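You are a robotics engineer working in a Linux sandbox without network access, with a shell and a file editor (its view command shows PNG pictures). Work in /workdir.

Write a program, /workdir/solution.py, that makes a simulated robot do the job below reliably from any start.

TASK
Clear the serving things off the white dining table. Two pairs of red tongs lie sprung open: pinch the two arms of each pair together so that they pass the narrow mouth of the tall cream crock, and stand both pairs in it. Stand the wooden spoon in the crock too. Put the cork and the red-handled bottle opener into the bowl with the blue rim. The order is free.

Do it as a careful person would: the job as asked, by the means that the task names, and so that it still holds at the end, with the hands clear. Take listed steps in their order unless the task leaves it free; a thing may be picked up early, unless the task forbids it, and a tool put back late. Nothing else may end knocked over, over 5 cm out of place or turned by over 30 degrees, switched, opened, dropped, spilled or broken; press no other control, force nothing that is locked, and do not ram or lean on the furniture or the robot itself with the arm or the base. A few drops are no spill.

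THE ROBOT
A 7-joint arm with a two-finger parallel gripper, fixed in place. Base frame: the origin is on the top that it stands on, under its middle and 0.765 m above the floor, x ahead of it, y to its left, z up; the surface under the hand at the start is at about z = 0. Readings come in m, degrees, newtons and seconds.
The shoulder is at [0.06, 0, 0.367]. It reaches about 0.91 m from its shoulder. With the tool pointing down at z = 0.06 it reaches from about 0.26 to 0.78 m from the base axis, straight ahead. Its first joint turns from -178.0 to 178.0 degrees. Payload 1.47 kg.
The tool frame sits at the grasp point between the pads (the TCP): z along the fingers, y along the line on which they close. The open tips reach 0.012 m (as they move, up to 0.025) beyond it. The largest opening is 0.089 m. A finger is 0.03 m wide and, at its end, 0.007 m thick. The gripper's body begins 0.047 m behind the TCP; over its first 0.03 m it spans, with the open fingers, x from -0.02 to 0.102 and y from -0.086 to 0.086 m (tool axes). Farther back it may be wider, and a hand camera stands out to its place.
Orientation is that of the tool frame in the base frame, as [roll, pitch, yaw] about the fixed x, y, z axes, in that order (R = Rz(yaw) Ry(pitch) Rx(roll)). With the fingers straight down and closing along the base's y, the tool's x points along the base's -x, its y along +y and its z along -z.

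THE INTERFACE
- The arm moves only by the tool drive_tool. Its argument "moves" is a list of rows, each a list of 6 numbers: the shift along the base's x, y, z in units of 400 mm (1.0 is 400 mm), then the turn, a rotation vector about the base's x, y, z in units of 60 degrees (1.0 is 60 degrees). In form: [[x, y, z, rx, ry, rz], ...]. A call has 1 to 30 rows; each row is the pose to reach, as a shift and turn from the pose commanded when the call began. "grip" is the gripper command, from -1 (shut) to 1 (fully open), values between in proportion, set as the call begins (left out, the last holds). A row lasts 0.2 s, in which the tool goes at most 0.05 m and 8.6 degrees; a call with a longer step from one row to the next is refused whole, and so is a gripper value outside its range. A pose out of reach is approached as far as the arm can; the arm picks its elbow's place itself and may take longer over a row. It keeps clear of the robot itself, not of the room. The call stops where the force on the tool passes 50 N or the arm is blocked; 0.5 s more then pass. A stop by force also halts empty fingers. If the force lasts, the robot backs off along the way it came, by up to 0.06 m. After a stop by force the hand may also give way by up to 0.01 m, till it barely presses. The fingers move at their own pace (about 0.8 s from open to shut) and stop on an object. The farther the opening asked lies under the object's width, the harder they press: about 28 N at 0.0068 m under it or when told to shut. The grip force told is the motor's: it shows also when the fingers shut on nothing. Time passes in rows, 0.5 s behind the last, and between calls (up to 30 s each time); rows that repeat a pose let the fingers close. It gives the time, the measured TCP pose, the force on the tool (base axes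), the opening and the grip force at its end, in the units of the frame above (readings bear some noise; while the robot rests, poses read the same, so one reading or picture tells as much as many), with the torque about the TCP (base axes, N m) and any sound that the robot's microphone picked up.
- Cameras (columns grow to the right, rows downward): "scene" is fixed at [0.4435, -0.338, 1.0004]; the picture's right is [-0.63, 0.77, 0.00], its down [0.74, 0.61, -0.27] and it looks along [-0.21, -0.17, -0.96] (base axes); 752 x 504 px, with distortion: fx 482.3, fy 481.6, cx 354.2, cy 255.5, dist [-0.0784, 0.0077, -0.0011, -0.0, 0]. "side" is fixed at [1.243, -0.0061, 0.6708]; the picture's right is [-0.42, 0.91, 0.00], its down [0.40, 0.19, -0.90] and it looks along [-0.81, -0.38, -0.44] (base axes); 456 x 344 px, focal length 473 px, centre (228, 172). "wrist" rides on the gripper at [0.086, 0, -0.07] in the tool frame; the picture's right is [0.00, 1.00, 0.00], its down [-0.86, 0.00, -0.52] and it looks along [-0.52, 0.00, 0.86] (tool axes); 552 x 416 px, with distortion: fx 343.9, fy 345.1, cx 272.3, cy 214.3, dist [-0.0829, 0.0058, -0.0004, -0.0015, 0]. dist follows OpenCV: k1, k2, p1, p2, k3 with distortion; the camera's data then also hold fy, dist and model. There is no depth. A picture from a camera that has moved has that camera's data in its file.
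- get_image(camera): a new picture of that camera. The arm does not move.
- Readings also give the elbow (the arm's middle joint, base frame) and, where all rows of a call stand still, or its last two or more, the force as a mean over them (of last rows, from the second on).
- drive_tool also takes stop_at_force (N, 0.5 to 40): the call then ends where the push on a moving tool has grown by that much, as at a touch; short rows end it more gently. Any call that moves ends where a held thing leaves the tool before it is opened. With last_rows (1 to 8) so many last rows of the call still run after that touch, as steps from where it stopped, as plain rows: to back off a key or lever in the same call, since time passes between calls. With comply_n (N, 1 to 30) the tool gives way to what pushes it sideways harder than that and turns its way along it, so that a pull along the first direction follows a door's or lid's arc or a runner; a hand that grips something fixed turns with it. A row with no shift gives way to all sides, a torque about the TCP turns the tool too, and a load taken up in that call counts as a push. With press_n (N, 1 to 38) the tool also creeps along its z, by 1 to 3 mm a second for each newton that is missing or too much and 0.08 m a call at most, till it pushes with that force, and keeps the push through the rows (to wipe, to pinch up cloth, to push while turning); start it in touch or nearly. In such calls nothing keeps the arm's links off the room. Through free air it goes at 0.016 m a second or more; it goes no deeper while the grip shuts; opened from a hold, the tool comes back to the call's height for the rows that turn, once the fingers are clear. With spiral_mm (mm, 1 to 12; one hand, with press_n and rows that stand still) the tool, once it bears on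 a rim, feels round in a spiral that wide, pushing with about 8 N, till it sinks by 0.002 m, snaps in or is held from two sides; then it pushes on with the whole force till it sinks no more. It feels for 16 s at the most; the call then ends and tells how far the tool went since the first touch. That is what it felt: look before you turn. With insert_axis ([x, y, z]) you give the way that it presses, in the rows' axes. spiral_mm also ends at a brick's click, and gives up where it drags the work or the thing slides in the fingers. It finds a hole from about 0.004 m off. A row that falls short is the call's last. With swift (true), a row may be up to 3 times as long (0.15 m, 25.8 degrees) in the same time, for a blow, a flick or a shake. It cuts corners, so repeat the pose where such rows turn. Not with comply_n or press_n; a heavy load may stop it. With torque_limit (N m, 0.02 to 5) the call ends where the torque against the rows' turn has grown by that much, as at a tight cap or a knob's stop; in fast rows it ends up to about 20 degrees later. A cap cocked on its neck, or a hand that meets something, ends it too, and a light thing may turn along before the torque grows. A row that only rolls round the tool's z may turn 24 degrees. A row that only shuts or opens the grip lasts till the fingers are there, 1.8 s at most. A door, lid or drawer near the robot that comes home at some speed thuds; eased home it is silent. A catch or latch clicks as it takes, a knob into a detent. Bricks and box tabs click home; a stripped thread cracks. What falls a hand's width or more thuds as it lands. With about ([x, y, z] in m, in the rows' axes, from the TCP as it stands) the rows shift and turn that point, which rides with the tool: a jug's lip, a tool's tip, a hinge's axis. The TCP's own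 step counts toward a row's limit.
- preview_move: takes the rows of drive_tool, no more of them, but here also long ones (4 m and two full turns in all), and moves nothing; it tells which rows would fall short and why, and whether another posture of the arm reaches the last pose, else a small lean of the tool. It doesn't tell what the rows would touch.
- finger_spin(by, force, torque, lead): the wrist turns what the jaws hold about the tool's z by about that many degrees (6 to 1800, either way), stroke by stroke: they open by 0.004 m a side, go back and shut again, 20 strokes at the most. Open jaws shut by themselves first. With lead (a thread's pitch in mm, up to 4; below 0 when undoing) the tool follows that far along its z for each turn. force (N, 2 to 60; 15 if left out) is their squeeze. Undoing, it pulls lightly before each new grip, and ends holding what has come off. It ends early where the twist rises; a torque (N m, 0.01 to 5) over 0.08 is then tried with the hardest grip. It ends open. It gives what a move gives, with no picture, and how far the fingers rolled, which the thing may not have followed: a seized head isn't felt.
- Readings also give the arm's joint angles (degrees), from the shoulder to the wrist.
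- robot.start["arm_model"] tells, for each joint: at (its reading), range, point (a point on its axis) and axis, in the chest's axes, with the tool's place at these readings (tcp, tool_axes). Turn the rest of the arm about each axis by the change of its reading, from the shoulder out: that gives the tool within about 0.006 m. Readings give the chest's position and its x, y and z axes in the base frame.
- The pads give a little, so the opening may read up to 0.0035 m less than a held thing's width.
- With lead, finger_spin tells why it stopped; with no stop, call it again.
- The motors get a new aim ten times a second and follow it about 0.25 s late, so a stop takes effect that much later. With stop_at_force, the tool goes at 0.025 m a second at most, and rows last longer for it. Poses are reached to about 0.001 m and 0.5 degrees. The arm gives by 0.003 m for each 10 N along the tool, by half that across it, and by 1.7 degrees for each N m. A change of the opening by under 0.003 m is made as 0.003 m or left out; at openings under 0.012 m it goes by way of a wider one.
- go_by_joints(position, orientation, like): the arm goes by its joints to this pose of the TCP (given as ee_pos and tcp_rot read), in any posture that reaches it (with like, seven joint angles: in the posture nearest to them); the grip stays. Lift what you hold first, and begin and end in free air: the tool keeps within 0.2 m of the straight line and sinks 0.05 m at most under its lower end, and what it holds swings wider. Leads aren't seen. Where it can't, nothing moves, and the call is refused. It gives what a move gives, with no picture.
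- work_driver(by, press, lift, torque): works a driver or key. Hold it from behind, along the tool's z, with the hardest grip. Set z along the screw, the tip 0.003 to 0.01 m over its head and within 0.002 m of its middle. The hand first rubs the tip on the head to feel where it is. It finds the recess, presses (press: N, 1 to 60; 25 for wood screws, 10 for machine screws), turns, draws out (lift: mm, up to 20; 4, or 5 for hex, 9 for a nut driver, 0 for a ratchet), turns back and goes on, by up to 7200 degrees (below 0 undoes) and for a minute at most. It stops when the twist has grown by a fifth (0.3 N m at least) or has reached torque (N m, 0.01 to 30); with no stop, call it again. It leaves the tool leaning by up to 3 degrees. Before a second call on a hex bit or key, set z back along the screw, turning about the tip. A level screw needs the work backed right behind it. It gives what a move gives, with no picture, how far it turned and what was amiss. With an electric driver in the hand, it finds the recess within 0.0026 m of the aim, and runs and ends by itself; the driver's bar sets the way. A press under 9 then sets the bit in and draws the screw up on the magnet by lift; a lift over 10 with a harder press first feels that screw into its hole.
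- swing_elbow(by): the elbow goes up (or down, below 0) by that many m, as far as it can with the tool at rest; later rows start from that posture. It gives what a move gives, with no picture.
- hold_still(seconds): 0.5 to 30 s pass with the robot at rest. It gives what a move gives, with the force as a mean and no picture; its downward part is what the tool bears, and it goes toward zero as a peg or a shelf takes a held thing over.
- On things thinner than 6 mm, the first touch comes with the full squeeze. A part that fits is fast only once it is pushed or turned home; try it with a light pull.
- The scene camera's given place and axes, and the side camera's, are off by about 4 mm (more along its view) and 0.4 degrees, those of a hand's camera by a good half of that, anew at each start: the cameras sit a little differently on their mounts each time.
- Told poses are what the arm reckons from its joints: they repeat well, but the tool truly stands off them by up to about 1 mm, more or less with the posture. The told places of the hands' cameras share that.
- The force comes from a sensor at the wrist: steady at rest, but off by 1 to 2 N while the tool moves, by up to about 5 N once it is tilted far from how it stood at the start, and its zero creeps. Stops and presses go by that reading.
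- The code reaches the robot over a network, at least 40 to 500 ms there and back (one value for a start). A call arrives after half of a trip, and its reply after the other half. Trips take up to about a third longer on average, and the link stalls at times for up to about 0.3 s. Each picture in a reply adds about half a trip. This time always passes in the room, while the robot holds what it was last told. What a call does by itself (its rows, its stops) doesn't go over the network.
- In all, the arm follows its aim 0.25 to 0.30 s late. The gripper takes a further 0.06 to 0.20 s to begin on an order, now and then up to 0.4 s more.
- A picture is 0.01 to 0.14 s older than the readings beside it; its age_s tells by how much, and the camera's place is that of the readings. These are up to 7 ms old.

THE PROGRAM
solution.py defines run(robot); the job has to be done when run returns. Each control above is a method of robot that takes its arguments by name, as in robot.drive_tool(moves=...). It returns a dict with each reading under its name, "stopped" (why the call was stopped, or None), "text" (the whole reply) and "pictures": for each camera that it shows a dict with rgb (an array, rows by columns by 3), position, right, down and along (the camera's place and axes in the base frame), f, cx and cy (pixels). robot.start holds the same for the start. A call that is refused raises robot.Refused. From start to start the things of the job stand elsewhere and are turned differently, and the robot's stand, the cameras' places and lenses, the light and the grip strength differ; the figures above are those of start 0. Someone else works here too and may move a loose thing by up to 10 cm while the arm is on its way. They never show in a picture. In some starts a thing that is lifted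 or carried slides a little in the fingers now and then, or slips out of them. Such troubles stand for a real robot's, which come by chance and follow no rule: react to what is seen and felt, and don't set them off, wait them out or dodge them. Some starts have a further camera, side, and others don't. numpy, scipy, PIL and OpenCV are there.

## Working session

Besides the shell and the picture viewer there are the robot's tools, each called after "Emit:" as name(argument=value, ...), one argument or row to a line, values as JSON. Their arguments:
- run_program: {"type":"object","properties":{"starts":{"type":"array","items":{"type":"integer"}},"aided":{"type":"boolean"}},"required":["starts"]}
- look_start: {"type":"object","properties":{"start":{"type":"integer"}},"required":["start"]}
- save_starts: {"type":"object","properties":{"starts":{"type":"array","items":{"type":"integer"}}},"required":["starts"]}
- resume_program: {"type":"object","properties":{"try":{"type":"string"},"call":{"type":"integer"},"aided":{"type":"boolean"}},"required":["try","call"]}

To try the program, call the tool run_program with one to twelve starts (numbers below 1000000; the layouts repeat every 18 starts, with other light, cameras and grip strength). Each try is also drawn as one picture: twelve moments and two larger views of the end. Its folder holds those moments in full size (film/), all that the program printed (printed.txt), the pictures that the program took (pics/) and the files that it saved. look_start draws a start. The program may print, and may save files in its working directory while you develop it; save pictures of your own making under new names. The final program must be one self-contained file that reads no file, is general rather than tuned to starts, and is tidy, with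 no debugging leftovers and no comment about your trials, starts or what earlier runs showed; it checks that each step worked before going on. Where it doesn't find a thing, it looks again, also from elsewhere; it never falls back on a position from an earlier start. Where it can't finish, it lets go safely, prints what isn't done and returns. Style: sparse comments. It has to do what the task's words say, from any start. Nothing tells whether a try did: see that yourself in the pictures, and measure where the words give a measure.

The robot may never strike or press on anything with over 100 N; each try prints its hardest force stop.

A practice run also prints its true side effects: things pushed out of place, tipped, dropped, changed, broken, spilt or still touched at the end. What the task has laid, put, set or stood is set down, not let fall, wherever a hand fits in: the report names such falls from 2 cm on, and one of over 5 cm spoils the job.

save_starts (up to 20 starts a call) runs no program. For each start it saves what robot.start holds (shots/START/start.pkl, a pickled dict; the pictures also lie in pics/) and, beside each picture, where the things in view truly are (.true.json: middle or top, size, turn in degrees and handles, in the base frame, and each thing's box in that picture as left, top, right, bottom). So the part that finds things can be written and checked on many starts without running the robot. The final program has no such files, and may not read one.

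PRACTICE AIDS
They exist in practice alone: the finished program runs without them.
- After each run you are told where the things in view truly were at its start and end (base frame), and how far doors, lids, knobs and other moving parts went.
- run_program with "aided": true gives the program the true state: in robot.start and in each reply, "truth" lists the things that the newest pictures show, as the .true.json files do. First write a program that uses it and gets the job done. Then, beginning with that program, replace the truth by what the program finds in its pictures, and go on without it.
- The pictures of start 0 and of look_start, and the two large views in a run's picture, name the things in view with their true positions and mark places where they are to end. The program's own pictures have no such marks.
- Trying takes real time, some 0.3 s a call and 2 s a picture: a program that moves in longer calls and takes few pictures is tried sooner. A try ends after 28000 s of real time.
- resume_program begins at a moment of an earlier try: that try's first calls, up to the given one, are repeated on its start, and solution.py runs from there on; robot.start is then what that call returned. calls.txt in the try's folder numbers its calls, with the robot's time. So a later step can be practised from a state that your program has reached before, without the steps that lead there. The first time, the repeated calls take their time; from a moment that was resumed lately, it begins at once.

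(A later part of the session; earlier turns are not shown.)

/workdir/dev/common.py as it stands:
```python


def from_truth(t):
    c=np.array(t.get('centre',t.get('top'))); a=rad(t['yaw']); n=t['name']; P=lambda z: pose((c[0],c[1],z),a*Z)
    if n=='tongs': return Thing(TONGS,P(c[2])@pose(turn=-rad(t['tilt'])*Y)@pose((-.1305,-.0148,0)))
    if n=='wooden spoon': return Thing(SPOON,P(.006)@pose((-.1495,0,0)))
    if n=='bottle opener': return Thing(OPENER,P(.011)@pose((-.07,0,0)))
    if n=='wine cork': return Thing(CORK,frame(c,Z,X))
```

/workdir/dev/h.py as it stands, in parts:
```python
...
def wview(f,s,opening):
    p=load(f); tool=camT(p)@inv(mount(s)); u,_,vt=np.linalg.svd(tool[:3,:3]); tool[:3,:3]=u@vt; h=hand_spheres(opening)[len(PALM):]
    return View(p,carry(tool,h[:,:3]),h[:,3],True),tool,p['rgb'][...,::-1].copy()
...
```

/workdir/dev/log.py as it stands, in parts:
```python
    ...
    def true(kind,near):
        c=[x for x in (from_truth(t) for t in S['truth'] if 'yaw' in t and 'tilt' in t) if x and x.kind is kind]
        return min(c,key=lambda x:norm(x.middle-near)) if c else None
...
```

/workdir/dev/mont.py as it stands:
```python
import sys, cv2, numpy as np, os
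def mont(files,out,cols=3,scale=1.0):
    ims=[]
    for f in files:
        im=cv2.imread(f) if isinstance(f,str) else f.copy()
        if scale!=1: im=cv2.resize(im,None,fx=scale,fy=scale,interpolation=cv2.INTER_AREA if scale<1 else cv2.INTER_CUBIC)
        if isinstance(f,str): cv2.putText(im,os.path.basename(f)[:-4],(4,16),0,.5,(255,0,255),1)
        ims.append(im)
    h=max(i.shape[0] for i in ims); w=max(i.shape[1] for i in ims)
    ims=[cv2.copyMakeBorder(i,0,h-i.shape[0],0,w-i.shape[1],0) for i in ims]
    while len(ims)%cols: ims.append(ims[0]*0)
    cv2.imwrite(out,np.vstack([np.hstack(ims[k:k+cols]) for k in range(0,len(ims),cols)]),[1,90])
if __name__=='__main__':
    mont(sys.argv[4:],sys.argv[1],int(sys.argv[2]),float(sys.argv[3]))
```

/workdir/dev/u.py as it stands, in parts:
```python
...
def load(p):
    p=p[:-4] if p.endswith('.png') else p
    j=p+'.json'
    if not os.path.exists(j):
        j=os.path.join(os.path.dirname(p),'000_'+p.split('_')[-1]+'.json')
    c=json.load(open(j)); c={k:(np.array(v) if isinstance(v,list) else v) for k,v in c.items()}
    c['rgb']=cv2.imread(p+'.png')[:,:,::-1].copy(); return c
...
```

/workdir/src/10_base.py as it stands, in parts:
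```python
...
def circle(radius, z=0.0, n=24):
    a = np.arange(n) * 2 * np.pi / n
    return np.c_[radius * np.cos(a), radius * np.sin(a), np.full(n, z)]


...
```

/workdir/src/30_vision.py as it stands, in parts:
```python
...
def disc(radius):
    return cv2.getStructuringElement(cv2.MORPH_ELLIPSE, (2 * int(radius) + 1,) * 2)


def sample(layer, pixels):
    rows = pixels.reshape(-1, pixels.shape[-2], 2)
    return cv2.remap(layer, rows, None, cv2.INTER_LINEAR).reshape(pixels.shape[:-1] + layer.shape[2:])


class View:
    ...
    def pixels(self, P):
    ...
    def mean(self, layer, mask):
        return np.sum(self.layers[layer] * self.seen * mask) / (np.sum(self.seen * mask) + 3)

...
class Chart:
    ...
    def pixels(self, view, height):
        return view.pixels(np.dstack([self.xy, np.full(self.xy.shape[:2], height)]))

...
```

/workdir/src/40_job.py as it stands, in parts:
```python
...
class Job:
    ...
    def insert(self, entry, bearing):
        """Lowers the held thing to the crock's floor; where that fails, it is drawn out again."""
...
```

View /workdir/runs/011_start4/film.png

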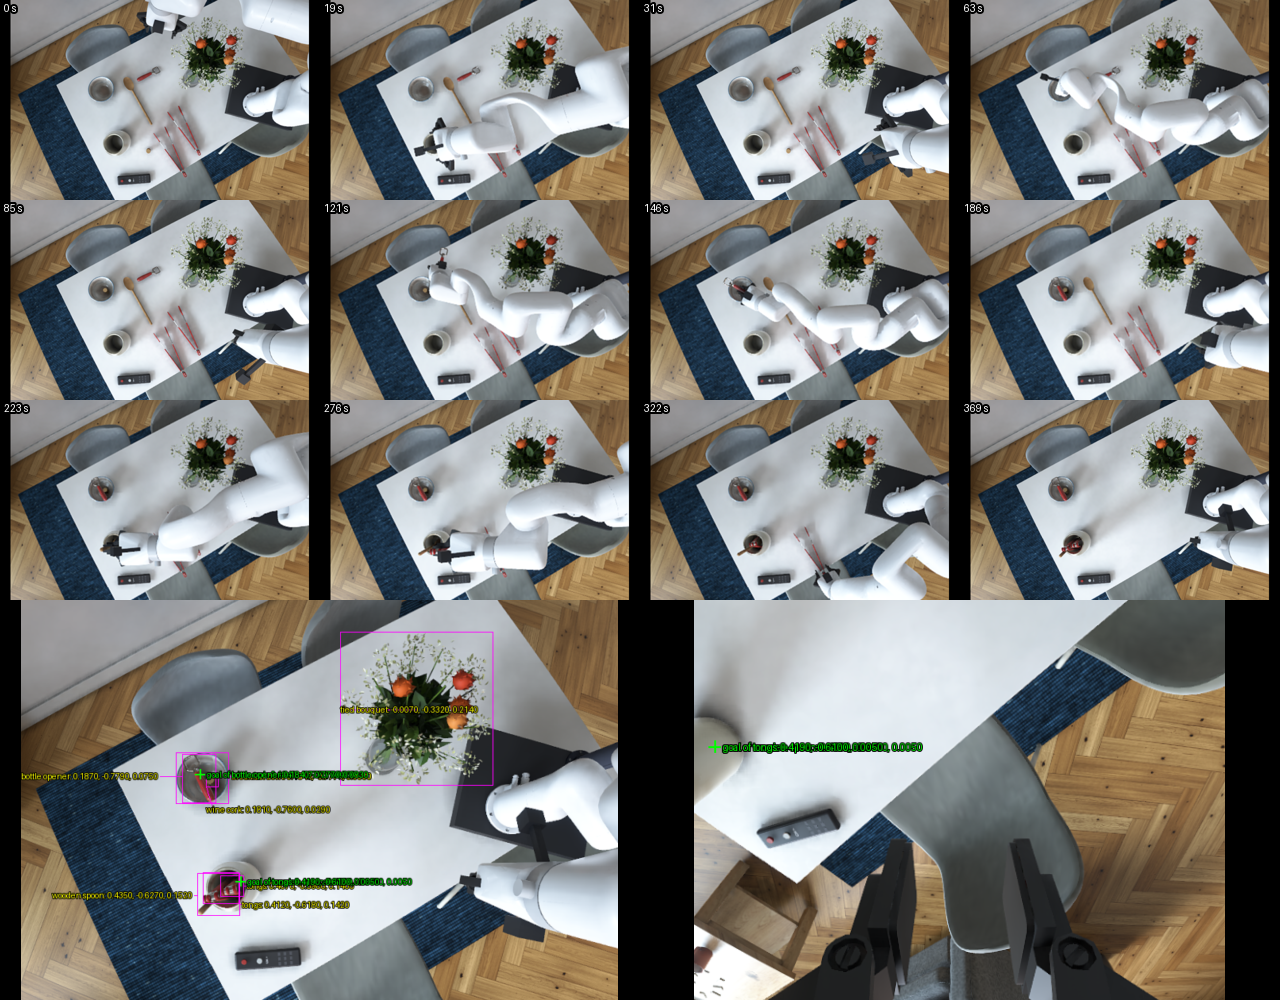

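```bash
cd /workdir; cut -c1-170 runs/011_start4/log.txt; ls runs/011_start4 runs/011_start4/pics | head -30
```

```text
   2.5 c2   pic 1 scene
   7.6 c5   -> go [-130.  -35.    0.  125.    0.   90.   78.] off[ 3. -0. -2.  0. -1. -0.  1.] 
   7.6 c6   pic 2 scene
   7.6 c6    -> spot_vessel crock True [ 0.4223 -0.6068] true [ 0.419 -0.61 ] 
   7.6 c6    -> spot_vessel bowl True [ 0.1866 -0.7767] true [ 0.184 -0.778] 
   7.6 c6    -> spot_in_bowl bottle opener False 
   7.6 c6    -> spot_in_bowl cork False 
   7.6 c6   -> survey lost [] stood [] laid [] clutter 210
                 tongs@[ 0.2799 -0.2853  0.015 ] yaw-134.5 el0.0 ERR [-3.6 -2.7  0. ] 0.5deg
                 tongs@[ 0.4055 -0.3284  0.015 ] yaw-134.7 el0.0 ERR [-5.  -3.8  2.5] 0.3deg
                 woode@[ 0.1743 -0.5908  0.006 ] yaw-134.6 el0.0 ERR [1.3 0.1 0. ] 0.4deg
                 bottl@[ 0.0352 -0.57    0.011 ] yaw134.3 el0.0 ERR [ 3.6 -0.5  0. ] -0.7deg
                 cork@[ 0.4244 -0.4535  0.022 ] yaw0.0 el90.0 ERR [0.4 1.5 0. ] 0.0deg cpu4
   7.6 c6   align_cameras
   7.6 c6    peer_at [ 0.4223 -0.6068  0.2   ] .
  18.8 c10    -> go [-57.  17.  -2. 105.   0.  26.   1.] off[ 1. -0. -1.  0.  1.  0. -0.] 
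  18.8 c11    drive_tool grip   p [ 0.4023 -0.5691  0.3551] w 0.0888 F [0.4, 0.9, 0.1]
  21.0 c12    pic 3 wrist
  21.0 c12   -> spot_vessel crock True [ 0.421  -0.6107] true [ 0.419 -0.61 ] 
  21.0 c12   peer_at [ 0.1866 -0.7767  0.065 ] .
  23.2 c13    -> go [-75.  37.  -6.  86.  -6.  25.  17.] off[ 1.  0. -1.  0.  2. -0. -1.] 
  23.2 c14    drive_tool grip   p [ 0.1883 -0.7319  0.2795] w 0.0888 F [1.0, 0.6, -0.1]
  24.5 c15    pic 4 wrist
  24.5 c15   -> spot_vessel bowl True [ 0.1834 -0.7794] true [ 0.184 -0.778] 
  24.5 c15  -> align_cameras [-0.0022 -0.0033  0.    ] 
  31.0 c18  -> go [-40. -35.   0. 125.   0.  90.  15.] off[ 1. -0. -0.  0. -0. -0.  1.] 
  31.0 c19  pic 5 scene
  31.0 c19   -> spot_vessel crock True [ 0.4202 -0.6098] true [ 0.419 -0.61 ] 
  31.0 c19   -> spot_vessel bowl True [ 0.1845 -0.7797] true [ 0.184 -0.778] 
  31.0 c19   -> spot_in_bowl bottle opener False 
  31.0 c19   -> spot_in_bowl cork False 
  31.0 c19  -> survey lost [] stood [] laid [] clutter 213
                 tongs@[ 0.2776 -0.2887  0.015 ] yaw-134.5 el0.0 ERR [-5.9 -6.1  0. ] 0.5deg
                 tongs@[ 0.4033 -0.3316  0.015 ] yaw-134.5 el0.0 ERR [-7.2 -7.1  2.5] 0.5deg
                 woode@[ 0.1721 -0.5942  0.006 ] yaw-134.6 el0.0 ERR [-1.  -3.2  0. ] 0.4deg
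                 bottl@[ 0.0336 -0.574   0.011 ] yaw134.3 el0.0 ERR [ 2.1 -4.5  0. ] -0.7deg
                 cork@[ 0.4221 -0.4569  0.022 ] yaw0.0 el90.0 ERR [-1.9 -1.9  0. ] 0.0deg cpu4
  31.0 c19  clear_away cork 0
  31.0 c19   take cork@[ 0.4221 -0.4569  0.022 ] yaw0.0 el90.0 True . .
  41.9 c20    -> go [-53.  33.   1. 117.   0.  15.  -2.] off[ 6.  0. -6. -0. 10.  1. -7.] 
  41.9 c21    drive_tool grip   p [ 0.4195 -0.4536  0.1068] w 0.0501 F [0.3, 0.4, 0.0]
  43.9 c22    pic 6 wrist
  43.9 c22    -> refind cork@[ 0.425  -0.4562  0.022 ] yaw0.0 el90.0 ERR [ 1.  -1.2  0. ] 0.0deg 
  48.9 c25    pic 7 wrist
  48.9 c25    between_pads cork@[ 0.4236 -0.4541  0.0183] yaw-3.8 el89.7 ERR [-0.4  0.9 -3.7] -0.0deg
  48.9 c25    lift cork@[ 0.425  -0.4562  0.022 ] yaw0.0 el90.0 . .
  48.9 c26     drive_tool grip   p [ 0.4224 -0.4539  0.0378] w 0.0228 F [-0.6, 0.5, 2.6]
  53.4 c28     pic 8 wrist
  53.4 c28     -> find_grip st[ 0.0195  0.0008 -0.001 ] ax[ 0.265 -0.005 -0.964] 
  53.4 c28   lay_in_bowl
  61.6 c32    -> go [-44.  81. -72.  66.  84.  53. -21.] off[-1. -2.  3.  0. -4. -2.  0.] 
  61.6 c33    pic 9 wrist
  61.6 c33    -> find_grip st[ 0.0195  0.0008 -0.001 ] ax[ 0.265 -0.005 -0.964] 
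  61.6 c33    -> spot_vessel bowl True [ 0.1837 -0.7776] true [ 0.184 -0.778] 
  72.0 c36    -> set_down -0.0117 F[ 0.7 -0.1  1. ] 
  72.0 c37    pic 10 wrist
  72.0 c37    find_rim bowl [0.0004 0.0004] 0.91 vis0.52
  72.0 c38    drive_tool grip   p [ 0.1831 -0.7512  0.0452] w 0.0345 F [0.3, 0.5, 0.1]
  77.0 c40    pic 11 wrist
  77.0 c40    -> spot_in_bowl cork True 
  84.5 c45  -> go [-40. -35.   0. 125.   0.  90. -21.] off[ 1.  0. -1.  0. -1.  0.  1.] 
  84.5 c46  pic 12 scene
  84.5 c46   -> spot_vessel crock True [ 0.4199 -0.6099] true [ 0.419 -0.61 ] 
  84.5 c46   -> spot_vessel bowl True [ 0.1846 -0.7791] true [ 0.184 -0.777] 
  84.5 c46   -> spot_in_bowl bottle opener False 
  84.5 c46   -> spot_in_bowl cork True 
  84.5 c46  -> survey lost [] stood [] laid ['cork'] clutter 213
                 tongs@[ 0.2776 -0.2886  0.015 ] yaw-134.5 el0.0 ERR [-5.9 -6.   0. ] 0.5deg
                 tongs@[ 0.4042 -0.3306  0.015 ] yaw-134.6 el0.0 ERR [-6.3 -6.   2.5] 0.4deg
                 woode@[ 0.1729 -0.5934  0.006 ] yaw-134.7 el0.0 ERR [-0.2 -2.5  0. ] 0.3deg
                 bottl@[ 0.0334 -0.5743  0.011 ] yaw134.7 el0.0 ERR [ 1.8 -4.8  0. ] -0.3deg cpu4
  84.5 c46  clear_away bottle opener 0
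  84.5 c46   take bottl@[ 0.0334 -0.5743  0.011 ] yaw134.7 el0.0 True . .
 106.5 c51    -> go [-44.  81. -71.  70.  43.  82. -56.] off[-1. -3.  4.  0. -4. -2.  2.] 
 106.5 c52    drive_tool grip   p [ 0.0566 -0.5905  0.1049] w 0.0477 F [0.1, -1.0, -0.4]
 108.2 c53    pic 13 wrist
 108.2 c53    -> refind bottl@[ 0.0315 -0.5699  0.011 ] yaw135.3 el0.0 ERR [-0.  -0.4  0. ] 0.3deg 
 113.0 c56    pic 14 wrist
 113.0 c56    between_pads bottl@[ 0.0301 -0.5709  0.0075] yaw136.7 el-4.9 ERR [-1.4 -1.4 -3.5] 1.7deg
 113.0 c56    lift bottl@[ 0.0315 -0.5699  0.011 ] yaw135.3 el0.0 . .
 113.0 c57     drive_tool grip   p [ 0.0539 -0.5863  0.035 ] w 0.0225 F [0.5, -1.2, -0.8]
 117.3 c59     pic 15 wrist
 117.3 c59      in_hand q0.83
 117.3 c59     -> find_grip st[ 0.0403 -0.0041  0.0224] ax[-0.796 -0.009  0.605] 
 117.3 c59   lay_in_bowl
 123.8 c61    -> go [ -45.   65.  -45.   85.   -0.    1. -112.] off[-0. -0.  0. -0.  0.  0. -1.] 
 123.8 c62    pic 16 wrist
 123.8 c62     in_hand q0.81
 123.8 c62    -> find_grip st[ 0.0437 -0.0056  0.024 ] ax[-0.744 -0.033  0.667] 
 123.8 c62    -> spot_vessel bowl True [ 0.1886 -0.7763] true [ 0.184 -0.777] 
 129.6 c65     drive_tool  stopped in row 9: the force on the tool changed by as much as was asked; the commanded pose now lies on the row's line, as far along as the too
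 132.2 c65    -> set_down 0.0055 F[1.4 1.2 0. ] 
 132.2 c66    pic 17 wrist
 132.2 c66    find_rim bowl [-0.0003 -0.0008] 0.05 vis0.99
 137.7 c68    -> go [ -42.   68.  -51.   85.  -12.    2. -118.] off[-0. -0.  0.  0. -0. -0.  0.] 
 137.7 c69    pic 18 wrist
 137.7 c69     in_hand q0.83
 137.7 c69    -> find_grip st[ 0.044  -0.006   0.0233] ax[-0.717 -0.054  0.695] 
 137.7 c69    -> spot_vessel bowl True [ 0.1885 -0.7735] true [ 0.184 -0.777] 
 143.7 c72     drive_tool  stopped in row 7: the force on the tool changed by as much as was asked; the commanded pose now lies on the row's line, as far along as the too
 145.9 c72    -> set_down 0.0078 F[1.1 0.9 0.2] 
 145.9 c73    pic 19 wrist
 145.9 c73    find_rim bowl [-0.0006 -0.0063] 0.05 vis0.98
 150.7 c75    -> go [ -40.   69.  -53.   87.  -15.   -3. -113.] off[-0. -0.  0. -0. -0.  0. -0.] 
 150.7 c76    pic 20 wrist
 150.7 c76     in_hand q0.83
 150.7 c76    -> find_grip st[ 0.0437 -0.0066  0.023 ] ax[-0.716 -0.063  0.696] 
 150.7 c76    -> spot_vessel bowl True [ 0.1884 -0.7726] true [ 0.184 -0.777] 
 156.6 c79     drive_tool  stopped in row 7: the force on the tool changed by as much as was asked; the commanded pose now lies on the row's line, as far along as the too
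 158.7 c79    -> set_down 0.0078 F[1.5 0.8 0.2] 
 158.7 c80    pic 21 wrist
 158.7 c80    find_rim bowl [ 0.0009 -0.0063] 0.08 vis1.00
 164.6 c82    -> go [ -42.   66.  -51.   75.   39.   31. -130.] off[ 1.  1. -2. -0.  3.  1. -2.] 
 164.6 c83    pic 22 wrist
 164.6 c83     in_hand q0.87
 164.6 c83    -> find_grip st[ 0.044  -0.0044  0.0271] ax[-0.623 -0.081  0.778] 
 164.6 c83    -> spot_vessel bowl True [ 0.1874 -0.7775] true [ 0.184 -0.777] 
 170.9 c86     drive_tool  stopped in row 10: the force on the tool changed by as much as was asked; the commanded pose now lies on the row's line, as far along as the to
 173.5 c86    -> set_down 0.0033 F[1.  0.9 0.2] 
 173.5 c87    pic 23 wrist
 173.5 c87    find_rim bowl [-0.0018  0.0004] 0.71 vis0.88
 173.5 c88    drive_tool grip   p [ 0.2086 -0.7512  0.0991] w 0.0339 F [0.7, 0.4, -0.1]
 178.3 c90    pic 24 wrist
 178.3 c90    -> spot_in_bowl bottle opener True 
 186.1 c95  -> go [ -40.  -35.    0.  125.    0.   90. -125.] off[ 3. -0. -2.  0. -1. -0.  2.] 
 186.1 c96  pic 25 scene
 186.1 c96   -> spot_vessel crock True [ 0.4198 -0.61  ] true [ 0.419 -0.61 ] 
 186.1 c96   -> spot_vessel bowl True [ 0.1854 -0.779 ] true [ 0.184 -0.777] 
 186.1 c96   -> spot_in_bowl bottle opener True 
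 186.1 c96   -> spot_in_bowl cork True 
 186.1 c96  -> survey lost [] stood [] laid ['cork', 'bottle opener'] clutter 213
                 tongs@[ 0.2776 -0.2886  0.015 ] yaw-134.5 el0.0 ERR [-5.9 -6.   0. ] 0.5deg
                 tongs@[ 0.4042 -0.3306  0.015 ] yaw-134.6 el0.0 ERR [-6.3 -6.   2.5] 0.4deg
                 woode@[ 0.1721 -0.5942  0.006 ] yaw-134.6 el0.0 ERR [-1.  -3.2  0. ] 0.4deg cpu3
 186.1 c96  clear_away wooden spoon 0
 186.1 c96   take woode@[ 0.1721 -0.5942  0.006 ] yaw-134.6 el0.0 True . .
 193.9 c97    -> go [-53.  34. -12. 116. -40.  29. -72.] off[ 2.  0. -2. -0.  3. -0. -2.] 
 193.9 c98    drive_tool grip   p [ 0.2537 -0.5116  0.0995] w 0.0381 F [0.3, -0.4, -0.5]
 195.3 c99    pic 26 wrist
 195.3 c99    -> refind woode@[ 0.1762 -0.59    0.006 ] yaw-135.0 el0.0 ERR [3.1 1.  0. ] -0.0deg 
 200.3 c102   pic 27 wrist
 200.3 c102   between_pads woode@[ 0.1745 -0.5915  0.0026] yaw-135.1 el-0.4 ERR [ 1.4 -0.5 -3.4] -0.1deg
 200.3 c102   lift woode@[ 0.1762 -0.59    0.006 ] yaw-135.0 el0.0 . .
 200.3 c103    drive_tool grip   p [ 0.2589 -0.5082  0.0299] w 0.0123 F [0.9, -0.4, 0.0]
 204.6 c105    pic 28 wrist
 204.6 c105     in_hand q0.92
 204.6 c105    -> find_grip st[ 0.0453 -0.0008  0.0268] ax[-0.898  0.006  0.441] 
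 204.6 c105  stand_in_crock
 210.6 c107   -> go [-86.  -1.  46. 114. -81.  30.  95.] off[ 13.   0. -13.  -0.  -0.   0.  -0.] 
 210.6 c108   pic 29 wrist
 210.6 c108    in_hand q0.62
 210.6 c108   -> find_grip st[0.0395 0.0004 0.0261] ax[-0.896  0.006  0.445] 
 210.6 c108   -> spot_vessel crock True [ 0.4209 -0.6101] true [ 0.419 -0.61 ] 
 210.6 c108   insert . -1.3000
 217.6 c111    pic 30 wrist
 217.6 c111     in_hand q0.55
 217.6 c111    -> find_grip st[0.0358 0.0003 0.0265] ax[-0.897  0.003  0.442] 
 228.4 c114    drive_tool  stopped in row 21: the force on the tool changed by as much as was asked; the commanded pose now lies on the row's line, as far along as the to
 233.4 c115    pic 31 wrist
 233.4 c115    find_rim crock [-0.0016 -0.0057] 0.30 vis0.56
 233.4 c115   -> insert True tip [ 0.4235 -0.6188 -0.0049] 
 236.1 c117   drive_tool grip   p [ 0.4462 -0.5963  0.2604] w 0.0303 F [0.5, 1.5, 0.7]
 247.0 c121 -> go [-60. -35.   0. 125.   0.  90. 120.] off[-1. -0.  1.  0.  0. -0. -0.] 
 247.0 c122 pic 32 scene
 247.0 c122  -> spot_vessel crock True [ 0.4201 -0.6097] true [ 0.419 -0.61 ] 
 247.0 c122  -> spot_vessel bowl True [ 0.1853 -0.7791] true [ 0.184 -0.777] 
 247.0 c122  -> spot_in_bowl bottle opener True 
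 247.0 c122  -> spot_in_bowl cork True 
 247.0 c122 -> survey lost [] stood ['wooden spoon'] laid ['cork', 'bottle opener'] clutter 209
                 tongs@[ 0.2776 -0.2886  0.015 ] yaw-134.5 el0.0 ERR [-5.9 -6.   0. ] 0.5deg
                 tongs@[ 0.4042 -0.3306  0.015 ] yaw-134.6 el0.0 ERR [-6.3 -6.   2.5] 0.4deg cpu3
 247.0 c122 clear_away tongs 0
 247.0 c122  take tongs@[ 0.2776 -0.2886  0.015 ] yaw-134.5 el0.0 True . .
 256.6 c125   -> go [-37.  15.   9. 143. -46.  40. -34.] off[ 0.  0. -0. -0. -0.  0.  0.] 
 256.6 c126   drive_tool grip   p [ 0.3425 -0.2229  0.1004] w 0.0525 F [0.9, 0.2, 0.1]
 258.4 c127   pic 33 wrist
 258.4 c127   -> refind tongs@[ 0.2833 -0.2839  0.015 ] yaw-135.0 el0.0 ERR [-0.2 -1.4  0. ] -0.0deg 
 263.1 c130   pic 34 wrist
 263.1 c130   between_pads tongs@[ 0.2838 -0.2841  0.0122] yaw-134.9 el-1.2 ERR [ 0.3 -1.5 -2.8] 0.1deg
 263.1 c130   lift tongs@[ 0.2833 -0.2839  0.015 ] yaw-135.0 el0.0 . .
 263.1 c131    drive_tool grip   p [ 0.3489 -0.2187  0.03  ] w 0.0153 F [-0.3, -0.3, 0.3]
 267.7 c133    pic 35 wrist
 267.7 c133     in_hand q0.77
 267.7 c133    -> find_grip st[ 0.0239 -0.0014  0.0152] ax[-0.895 -0.006  0.445] 
 267.7 c133  stand_in_crock
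 272.6 c135   -> go [-72. -11.  -3. 132. -52.  -1.  50.] off[ 3.  0. -3. -1. -3.  1.  2.] 
 272.6 c136   pic 36 wrist
 272.6 c136    in_hand q0.85
 272.6 c136   -> find_grip st[ 0.0205 -0.0009  0.0149] ax[-0.885 -0.011  0.465] 
 272.6 c136   -> spot_vessel crock True [ 0.4203 -0.6093] true [ 0.419 -0.61 ] 
 272.6 c136   insert . -1.3000
 279.8 c139    pic 37 wrist
 279.8 c139     in_hand q0.86
 279.8 c139    -> find_grip st[ 0.0226 -0.0004  0.014 ] ax[-0.887 -0.012  0.462] 
 290.8 c142    drive_tool  stopped in row 11: the force on the tool changed by as much as was asked; the commanded pose now lies on the row's line, as far along as the to
 293.6 c143    pic 38 wrist
 293.6 c143    find_rim crock [ 0.0004 -0.0099] 0.37 vis0.65
 293.6 c143   -> insert True tip [ 0.4097 -0.5854  0.011 ] 
 296.5 c145   drive_tool grip   p [ 0.4179 -0.6216  0.2505] w 0.0336 F [0.9, 1.6, 0.9]
 305.6 c147 -> go [-60. -35.   0. 125.   0.  90. 104.] off[ 3. -0. -2.  0. -1.  0.  1.] 
 305.6 c148 pic 39 scene
 305.6 c148  -> spot_vessel crock True [ 0.4195 -0.6096] true [ 0.419 -0.61 ] 
 305.6 c148  -> spot_vessel bowl True [ 0.1857 -0.7787] true [ 0.184 -0.777] 
 305.6 c148  -> spot_in_bowl bottle opener True 
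 305.6 c148  -> spot_in_bowl cork True 
 305.6 c148 -> survey lost [] stood ['wooden spoon', 'tongs'] laid ['cork', 'bottle opener'] clutter 213
                 tongs@[ 0.4034 -0.3312  0.015 ] yaw-134.4 el0.0 ERR [-7.1 -6.6  2.5] 0.6deg cpu3
 305.6 c148 clear_away tongs 0
 305.6 c148  take tongs@[ 0.4034 -0.3312  0.015 ] yaw-134.4 el0.0 True . .
 315.4 c151   -> go [-19.  32.  -5. 115. -30.  47. -46.] off[ 0.  0. -0. -0. -0.  0.  0.] 
 315.4 c152   drive_tool grip   p [ 0.4681 -0.265   0.0998] w 0.0516 F [0.5, 0.3, 0.0]
 317.1 c153   pic 40 wrist
 317.1 c153   -> refind tongs@[ 0.4137 -0.3231  0.015 ] yaw-134.9 el0.0 ERR [3.2 1.5 2.5] 0.1deg 
 322.2 c156   pic 41 wrist
 322.2 c156   between_pads tongs@[ 0.4116 -0.3257  0.0101] yaw-134.9 el0.8 ERR [ 1.1 -1.2 -2.4] 0.1deg
 322.2 c156   lift tongs@[ 0.4137 -0.3231  0.015 ] yaw-134.9 el0.0 . .
 322.2 c157    drive_tool grip   p [ 0.4794 -0.2574  0.03  ] w 0.0156 F [1.3, -0.4, -0.1]
 327.2 c159    pic 42 wrist
 327.2 c159     in_hand q0.75
 327.2 c159    -> find_grip st[ 0.0223 -0.0012  0.0204] ax[-0.908 -0.005  0.419] 
 327.2 c159  stand_in_crock
 333.5 c162   -> go [-72. -12.  -5. 132. -71.  -4.  67.] off[-0. -0.  1.  0.  2.  0. -3.] 
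 333.5 c163   pic 43 wrist
 333.5 c163    in_hand q0.82
 333.5 c163   -> find_grip st[ 0.0196 -0.0001  0.0195] ax[-0.904 -0.004  0.428] 
 333.5 c163   -> spot_vessel crock True [ 0.4204 -0.6087] true [ 0.419 -0.61 ] 
 333.5 c163   insert . -1.3000
 340.5 c166    pic 44 wrist
 340.5 c166     in_hand q0.67
 340.5 c166    -> find_grip st[0.0203 0.0002 0.0188] ax[-0.905 -0.01   0.425] 
 351.3 c169    drive_tool  stopped in row 11: the force on the tool changed by as much as was asked; the commanded pose now lies on the row's line, as far along as the to
 354.1 c170    pic 45 wrist
 354.1 c170    find_rim crock [-0.0084 -0.0024] 0.37 vis0.61
 354.1 c170   -> insert True tip [ 0.4128 -0.5842  0.0115] 
 356.0 c172   drive_tool grip   p [ 0.415  -0.5885  0.2561] w 0.0339 F [0.6, 1.5, 1.1]
 368.3 c177 -> go [-40. -35.   0. 125.   0.  90. 137.] off[-1.  0.  0. -0.  0.  0. -0.] 
 368.3 c178 pic 46 scene
 368.3 c178  -> spot_vessel crock True [ 0.4196 -0.609 ] true [ 0.419 -0.61 ] 
 368.3 c178  -> spot_vessel bowl True [ 0.1856 -0.779 ] true [ 0.184 -0.777] 
 368.3 c178  -> spot_in_bowl bottle opener True 
 368.3 c178  -> spot_in_bowl cork True 
 368.3 c178 -> survey lost [] stood ['wooden spoon', 'tongs', 'tongs'] laid ['cork', 'bottle opener'] clutter 213 
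 368.3 c178 END cpu 54.271815882
runs/011_start4:
calls.txt
film
film.png
log.txt
pics
printed.txt
solution.py

runs/011_start4/pics:
000_scene.json
000_scene.png
000_side.json
000_side.png
000_wrist.json
000_wrist.png
002_scene.json
002_scene.png
006_scene.json
006_scene.png
014_wrist.json
014_wrist.png
018_wrist.json
018_wrist.png
023_scene.json
023_scene.png
027_wrist.json
027_wrist.png
031_wrist.json
031_wrist.png
```

```bash
cd /workdir && ls runs/011_start4/pics/*.png | xargs -n1 basename | tr '\n' ' '; echo; grep -c . runs/011_start4/calls.txt; sed -n 55,62p runs/011_start4/calls.txt | cut -c1-200; grep -n -A16 'lay_in_bowl' runs/011_start14/log.txt | sed -n 18,50p | cut -c1-150; grep -A12 '"bottle opener"' shots/4/pics/000_scene.true.json | head -0; python3 -c "
import json
for t in json.load(open('shots/4/pics/000_scene.true.json')): print(t)" 2>&1 | cut -c1-330
```

```text
000_scene.png 000_side.png 000_wrist.png 002_scene.png 006_scene.png 014_wrist.png 018_wrist.png 023_scene.png 027_wrist.png 031_wrist.png 034_wrist.png 040_wrist.png 046_wrist.png 050_wrist.png 057_scene.png 066_wrist.png 070_wrist.png 073_wrist.png 077_wrist.png 082_wrist.png 086_wrist.png 091_wrist.png 094_wrist.png 099_wrist.png 102_wrist.png 107_wrist.png 111_wrist.png 118_scene.png 121_wrist.png 125_wrist.png 128_wrist.png 132_wrist.png 135_wrist.png 140_wrist.png 148_scene.png 153_wrist.png 157_wrist.png 160_wrist.png 163_wrist.png 167_wrist.png 172_wrist.png 177_scene.png 182_wrist.png 186_wrist.png 189_wrist.png 193_wrist.png 197_wrist.png 201_wrist.png 210_scene.png 
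178
55 113.0 s drive_tool
56 113.2 s get_image
57 115.2 s drive_tool
58 117.3 s drive_tool
59 117.5 s get_image
60 121.3 s go_by_joints
61 123.8 s go_by_joints
62 124.0 s get_image
--
85: 122.0 c59   lay_in_bowl
86- 126.2 c60    -> go [ -44.   60.  -44.   84.    2.   25. -111.] off[ 0.  0. -1. -0.  1.  0. -1.] 
87- 126.2 c61    pic 16 wrist
88- 126.2 c61     in_hand q0.77
89- 126.2 c61    -> find_grip st[ 0.0281 -0.0019  0.0158] ax[-0.825 -0.033  0.564] 
90- 126.2 c61    -> spot_vessel bowl True [ 0.1483 -0.7444] true [ 0.148 -0.742] 
91- 132.4 c64     drive_tool  stopped in row 10: the force on the tool changed by as much as was asked; the commanded pose now lies on the row's line,
92- 135.1 c64    -> set_down 0.0032 F[-1.8  1.7  1. ] 
93- 135.1 c65    pic 17 wrist
94- 135.1 c65    find_rim bowl [-0.0044 -0.0063] 0.09 vis0.92
95- 140.3 c67    -> go [ -52.   56.  -38.   74.   20.   45. -130.] off[-1. -1.  2.  0. -2. -1.  1.] 
96- 140.3 c68    pic 18 wrist
97- 140.3 c68     in_hand q0.75
98- 140.3 c68    -> find_grip st[ 0.0278 -0.0029  0.0155] ax[-0.826 -0.009  0.563] 
99- 140.3 c68    -> spot_vessel bowl True [ 0.1494 -0.7433] true [ 0.148 -0.742] 
100- 146.2 c71     drive_tool  stopped in row 10: the force on the tool changed by as much as was asked; the commanded pose now lies on the row's line
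101- 148.9 c71    -> set_down 0.0040 F[-0.9  0.6  0.9] 
time_s
things
```

```bash
cd /workdir && cat > dev/p.py <<'EOF'
"""python3 dev/p.py run cols scale picnumbers... -> v/p.jpg"""
import sys,glob
sys.path.insert(0,'/workdir/dev')
from mont import mont
run=glob.glob(f'/workdir/runs/{sys.argv[1]}')[0]
fs=[f for f in sorted(glob.glob(run+'/pics/*.png'),key=lambda f:int(f.split('/')[-1].split('_')[0])) if '/000_' not in f]
mont([fs[int(n)-1 if int(n)>0 else int(n)] for n in sys.argv[4:]],'/workdir/v/p.jpg',int(sys.argv[2]),float(sys.argv[3]))
EOF
python3 dev/p.py 011_start4 3 0.9 7 10 11 14 15 16 17 23 24; python3 -c "
import json
for t in json.load(open('shots/4/pics/000_scene.true.json'))['things']: print(t)" 2>&1 | cut -c1-300
```

```text
{'name': 'wine cork', 'centre': [0.424, -0.455, 0.022], 'size': [0.023, 0.023, 0.044], 'yaw': -82.0, 'tilt': 0, 'foot_top_z': [0.0, 0.044], 'box': [341, 373, 353, 387]}
{'name': 'breakfast bowl', 'centre': [0.184, -0.778, 0.033], 'size': [0.136, 0.133, 0.066], 'yaw': 135.0, 'tilt': 0, 'foot_top_z': [0.0, 0.066], 'box': [195, 192, 261, 256]}
{'name': 'bottle opener', 'centre': [0.028, -0.566, 0.012], 'size': [0.14, 0.041, 0.023], 'yaw': 135.0, 'tilt': 0, 'foot_top_z': [0.0, 0.023], 'handles': [[0.05, -0.588, 0.011]], 'box': [318, 168, 377, 205]}
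{'name': 'wooden spoon', 'centre': [0.184, -0.58, 0.008], 'size': [0.299, 0.048, 0.016], 'yaw': -135.0, 'tilt': 0, 'foot_top_z': [0.0, 0.016], 'handles': [[0.226, -0.538, 0.006]], 'box': [284, 194, 357, 315]}
{'name': 'crock', 'top': [0.419, -0.61, 0.005], 'size': [0.071, 0.071], 'yaw': -6.0}
{'name': 'tongs', 'centre': [0.41, -0.346, 0.013], 'size': [0.269, 0.045, 0.03], 'yaw': -135.0, 'tilt': 2, 'foot_top_z': [-0.007, 0.032], 'handles': [[0.422, -0.313, 0.012]], 'box': [360, 335, 445, 447]}
{'name': 'tongs', 'centre': [0.283, -0.304, 0.015], 'size': [0.269, 0.045, 0.03], 'yaw': -135.0, 'tilt': 0, 'foot_top_z': [0.0, 0.03], 'handles': [[0.295, -0.271, 0.015]], 'box': [395, 281, 480, 392]}
{'name': 'tied bouquet', 'centre': [-0.007, -0.332, 0.214], 'size': [0.24, 0.24, 0.42], 'yaw': 135.0, 'tilt': 0, 'foot_top_z': [0.004, 0.424], 'box': [402, 40, 594, 233]}
{'name': 'glass vase', 'centre': [-0.007, -0.332, 0.118], 'size': [0.09, 0.088, 0.235], 'yaw': 135.0, 'tilt': 0, 'foot_top_z': [0.0, 0.235], 'box': [434, 173, 487, 221]}
```

View /workdir/v/p.jpg

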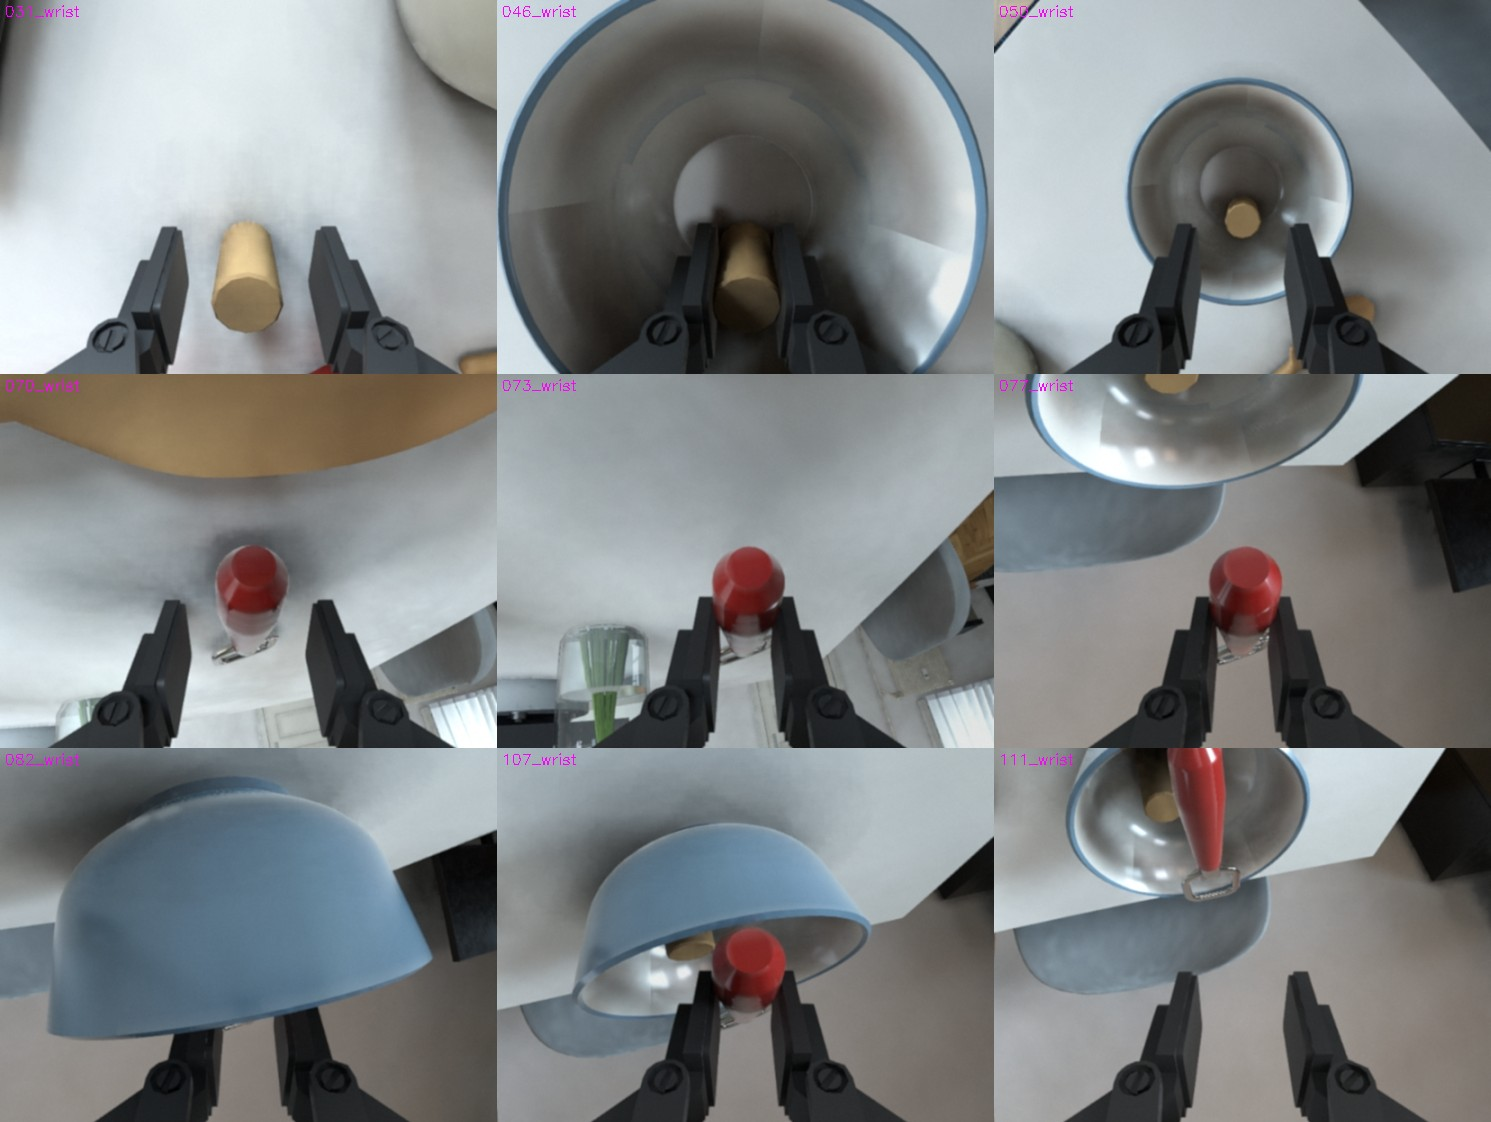

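```bash
cd /workdir && cat > /tmp/g.py <<'EOF'
exec(open('/workdir/dev/h.py').read())
b=np.array([.184,-.7772,0])
for n in ('082','091','107'):
    v,tool,im=wview(f'runs/011_start4/pics/{n}_wrist.png',4,.022)
    m=cv2.morphologyEx(np.uint8(v.layers['blue']>.08),cv2.MORPH_OPEN,disc(2)); c=max(cv2.findContours(m,0,1)[0],key=cv2.contourArea); m[:]=0; cv2.fillConvexPoly(m,cv2.convexHull(c),1)
    out=[]
    for z in np.arange(0,.068,.005):
        rs=np.arange(.01,.08,.0005); ok=[sample(m.astype('f'),v.pixels(circle(r,z,72)+b)).mean()>.93 for r in rs]
        out.append(rs[np.argmin(ok)]*1e3)
    print(n,np.round(out,1))
v,tool,im=wview(f'runs/011_start4/pics/046_wrist.png',4,.022)
for r,z in [(.02,.007),(.03,.008),(.045,.018),(.054,.033),(.063,.065)]:
    for p in v.pixels(circle(r,z,72)+b): cv2.circle(im,tuple(np.round(p).astype(int)),1,(0,255,0),-1)
cv2.imwrite('v/a.png',im)
EOF
python3 /tmp/g.py
```

```text
082 [36.  41.5 47.  52.5 58.  62.  65.  66.5 68.5 69.5 71.  72.  72.  68.5]
091 [37.  43.5 49.5 55.  59.5 62.5 65.5 67.5 70.  72.5 75.  77.5 74.  66. ]
107 [33.  38.5 44.  49.  52.5 54.5 55.5 43.5 29.5 15.  10.  10.  10.  10. ]
```

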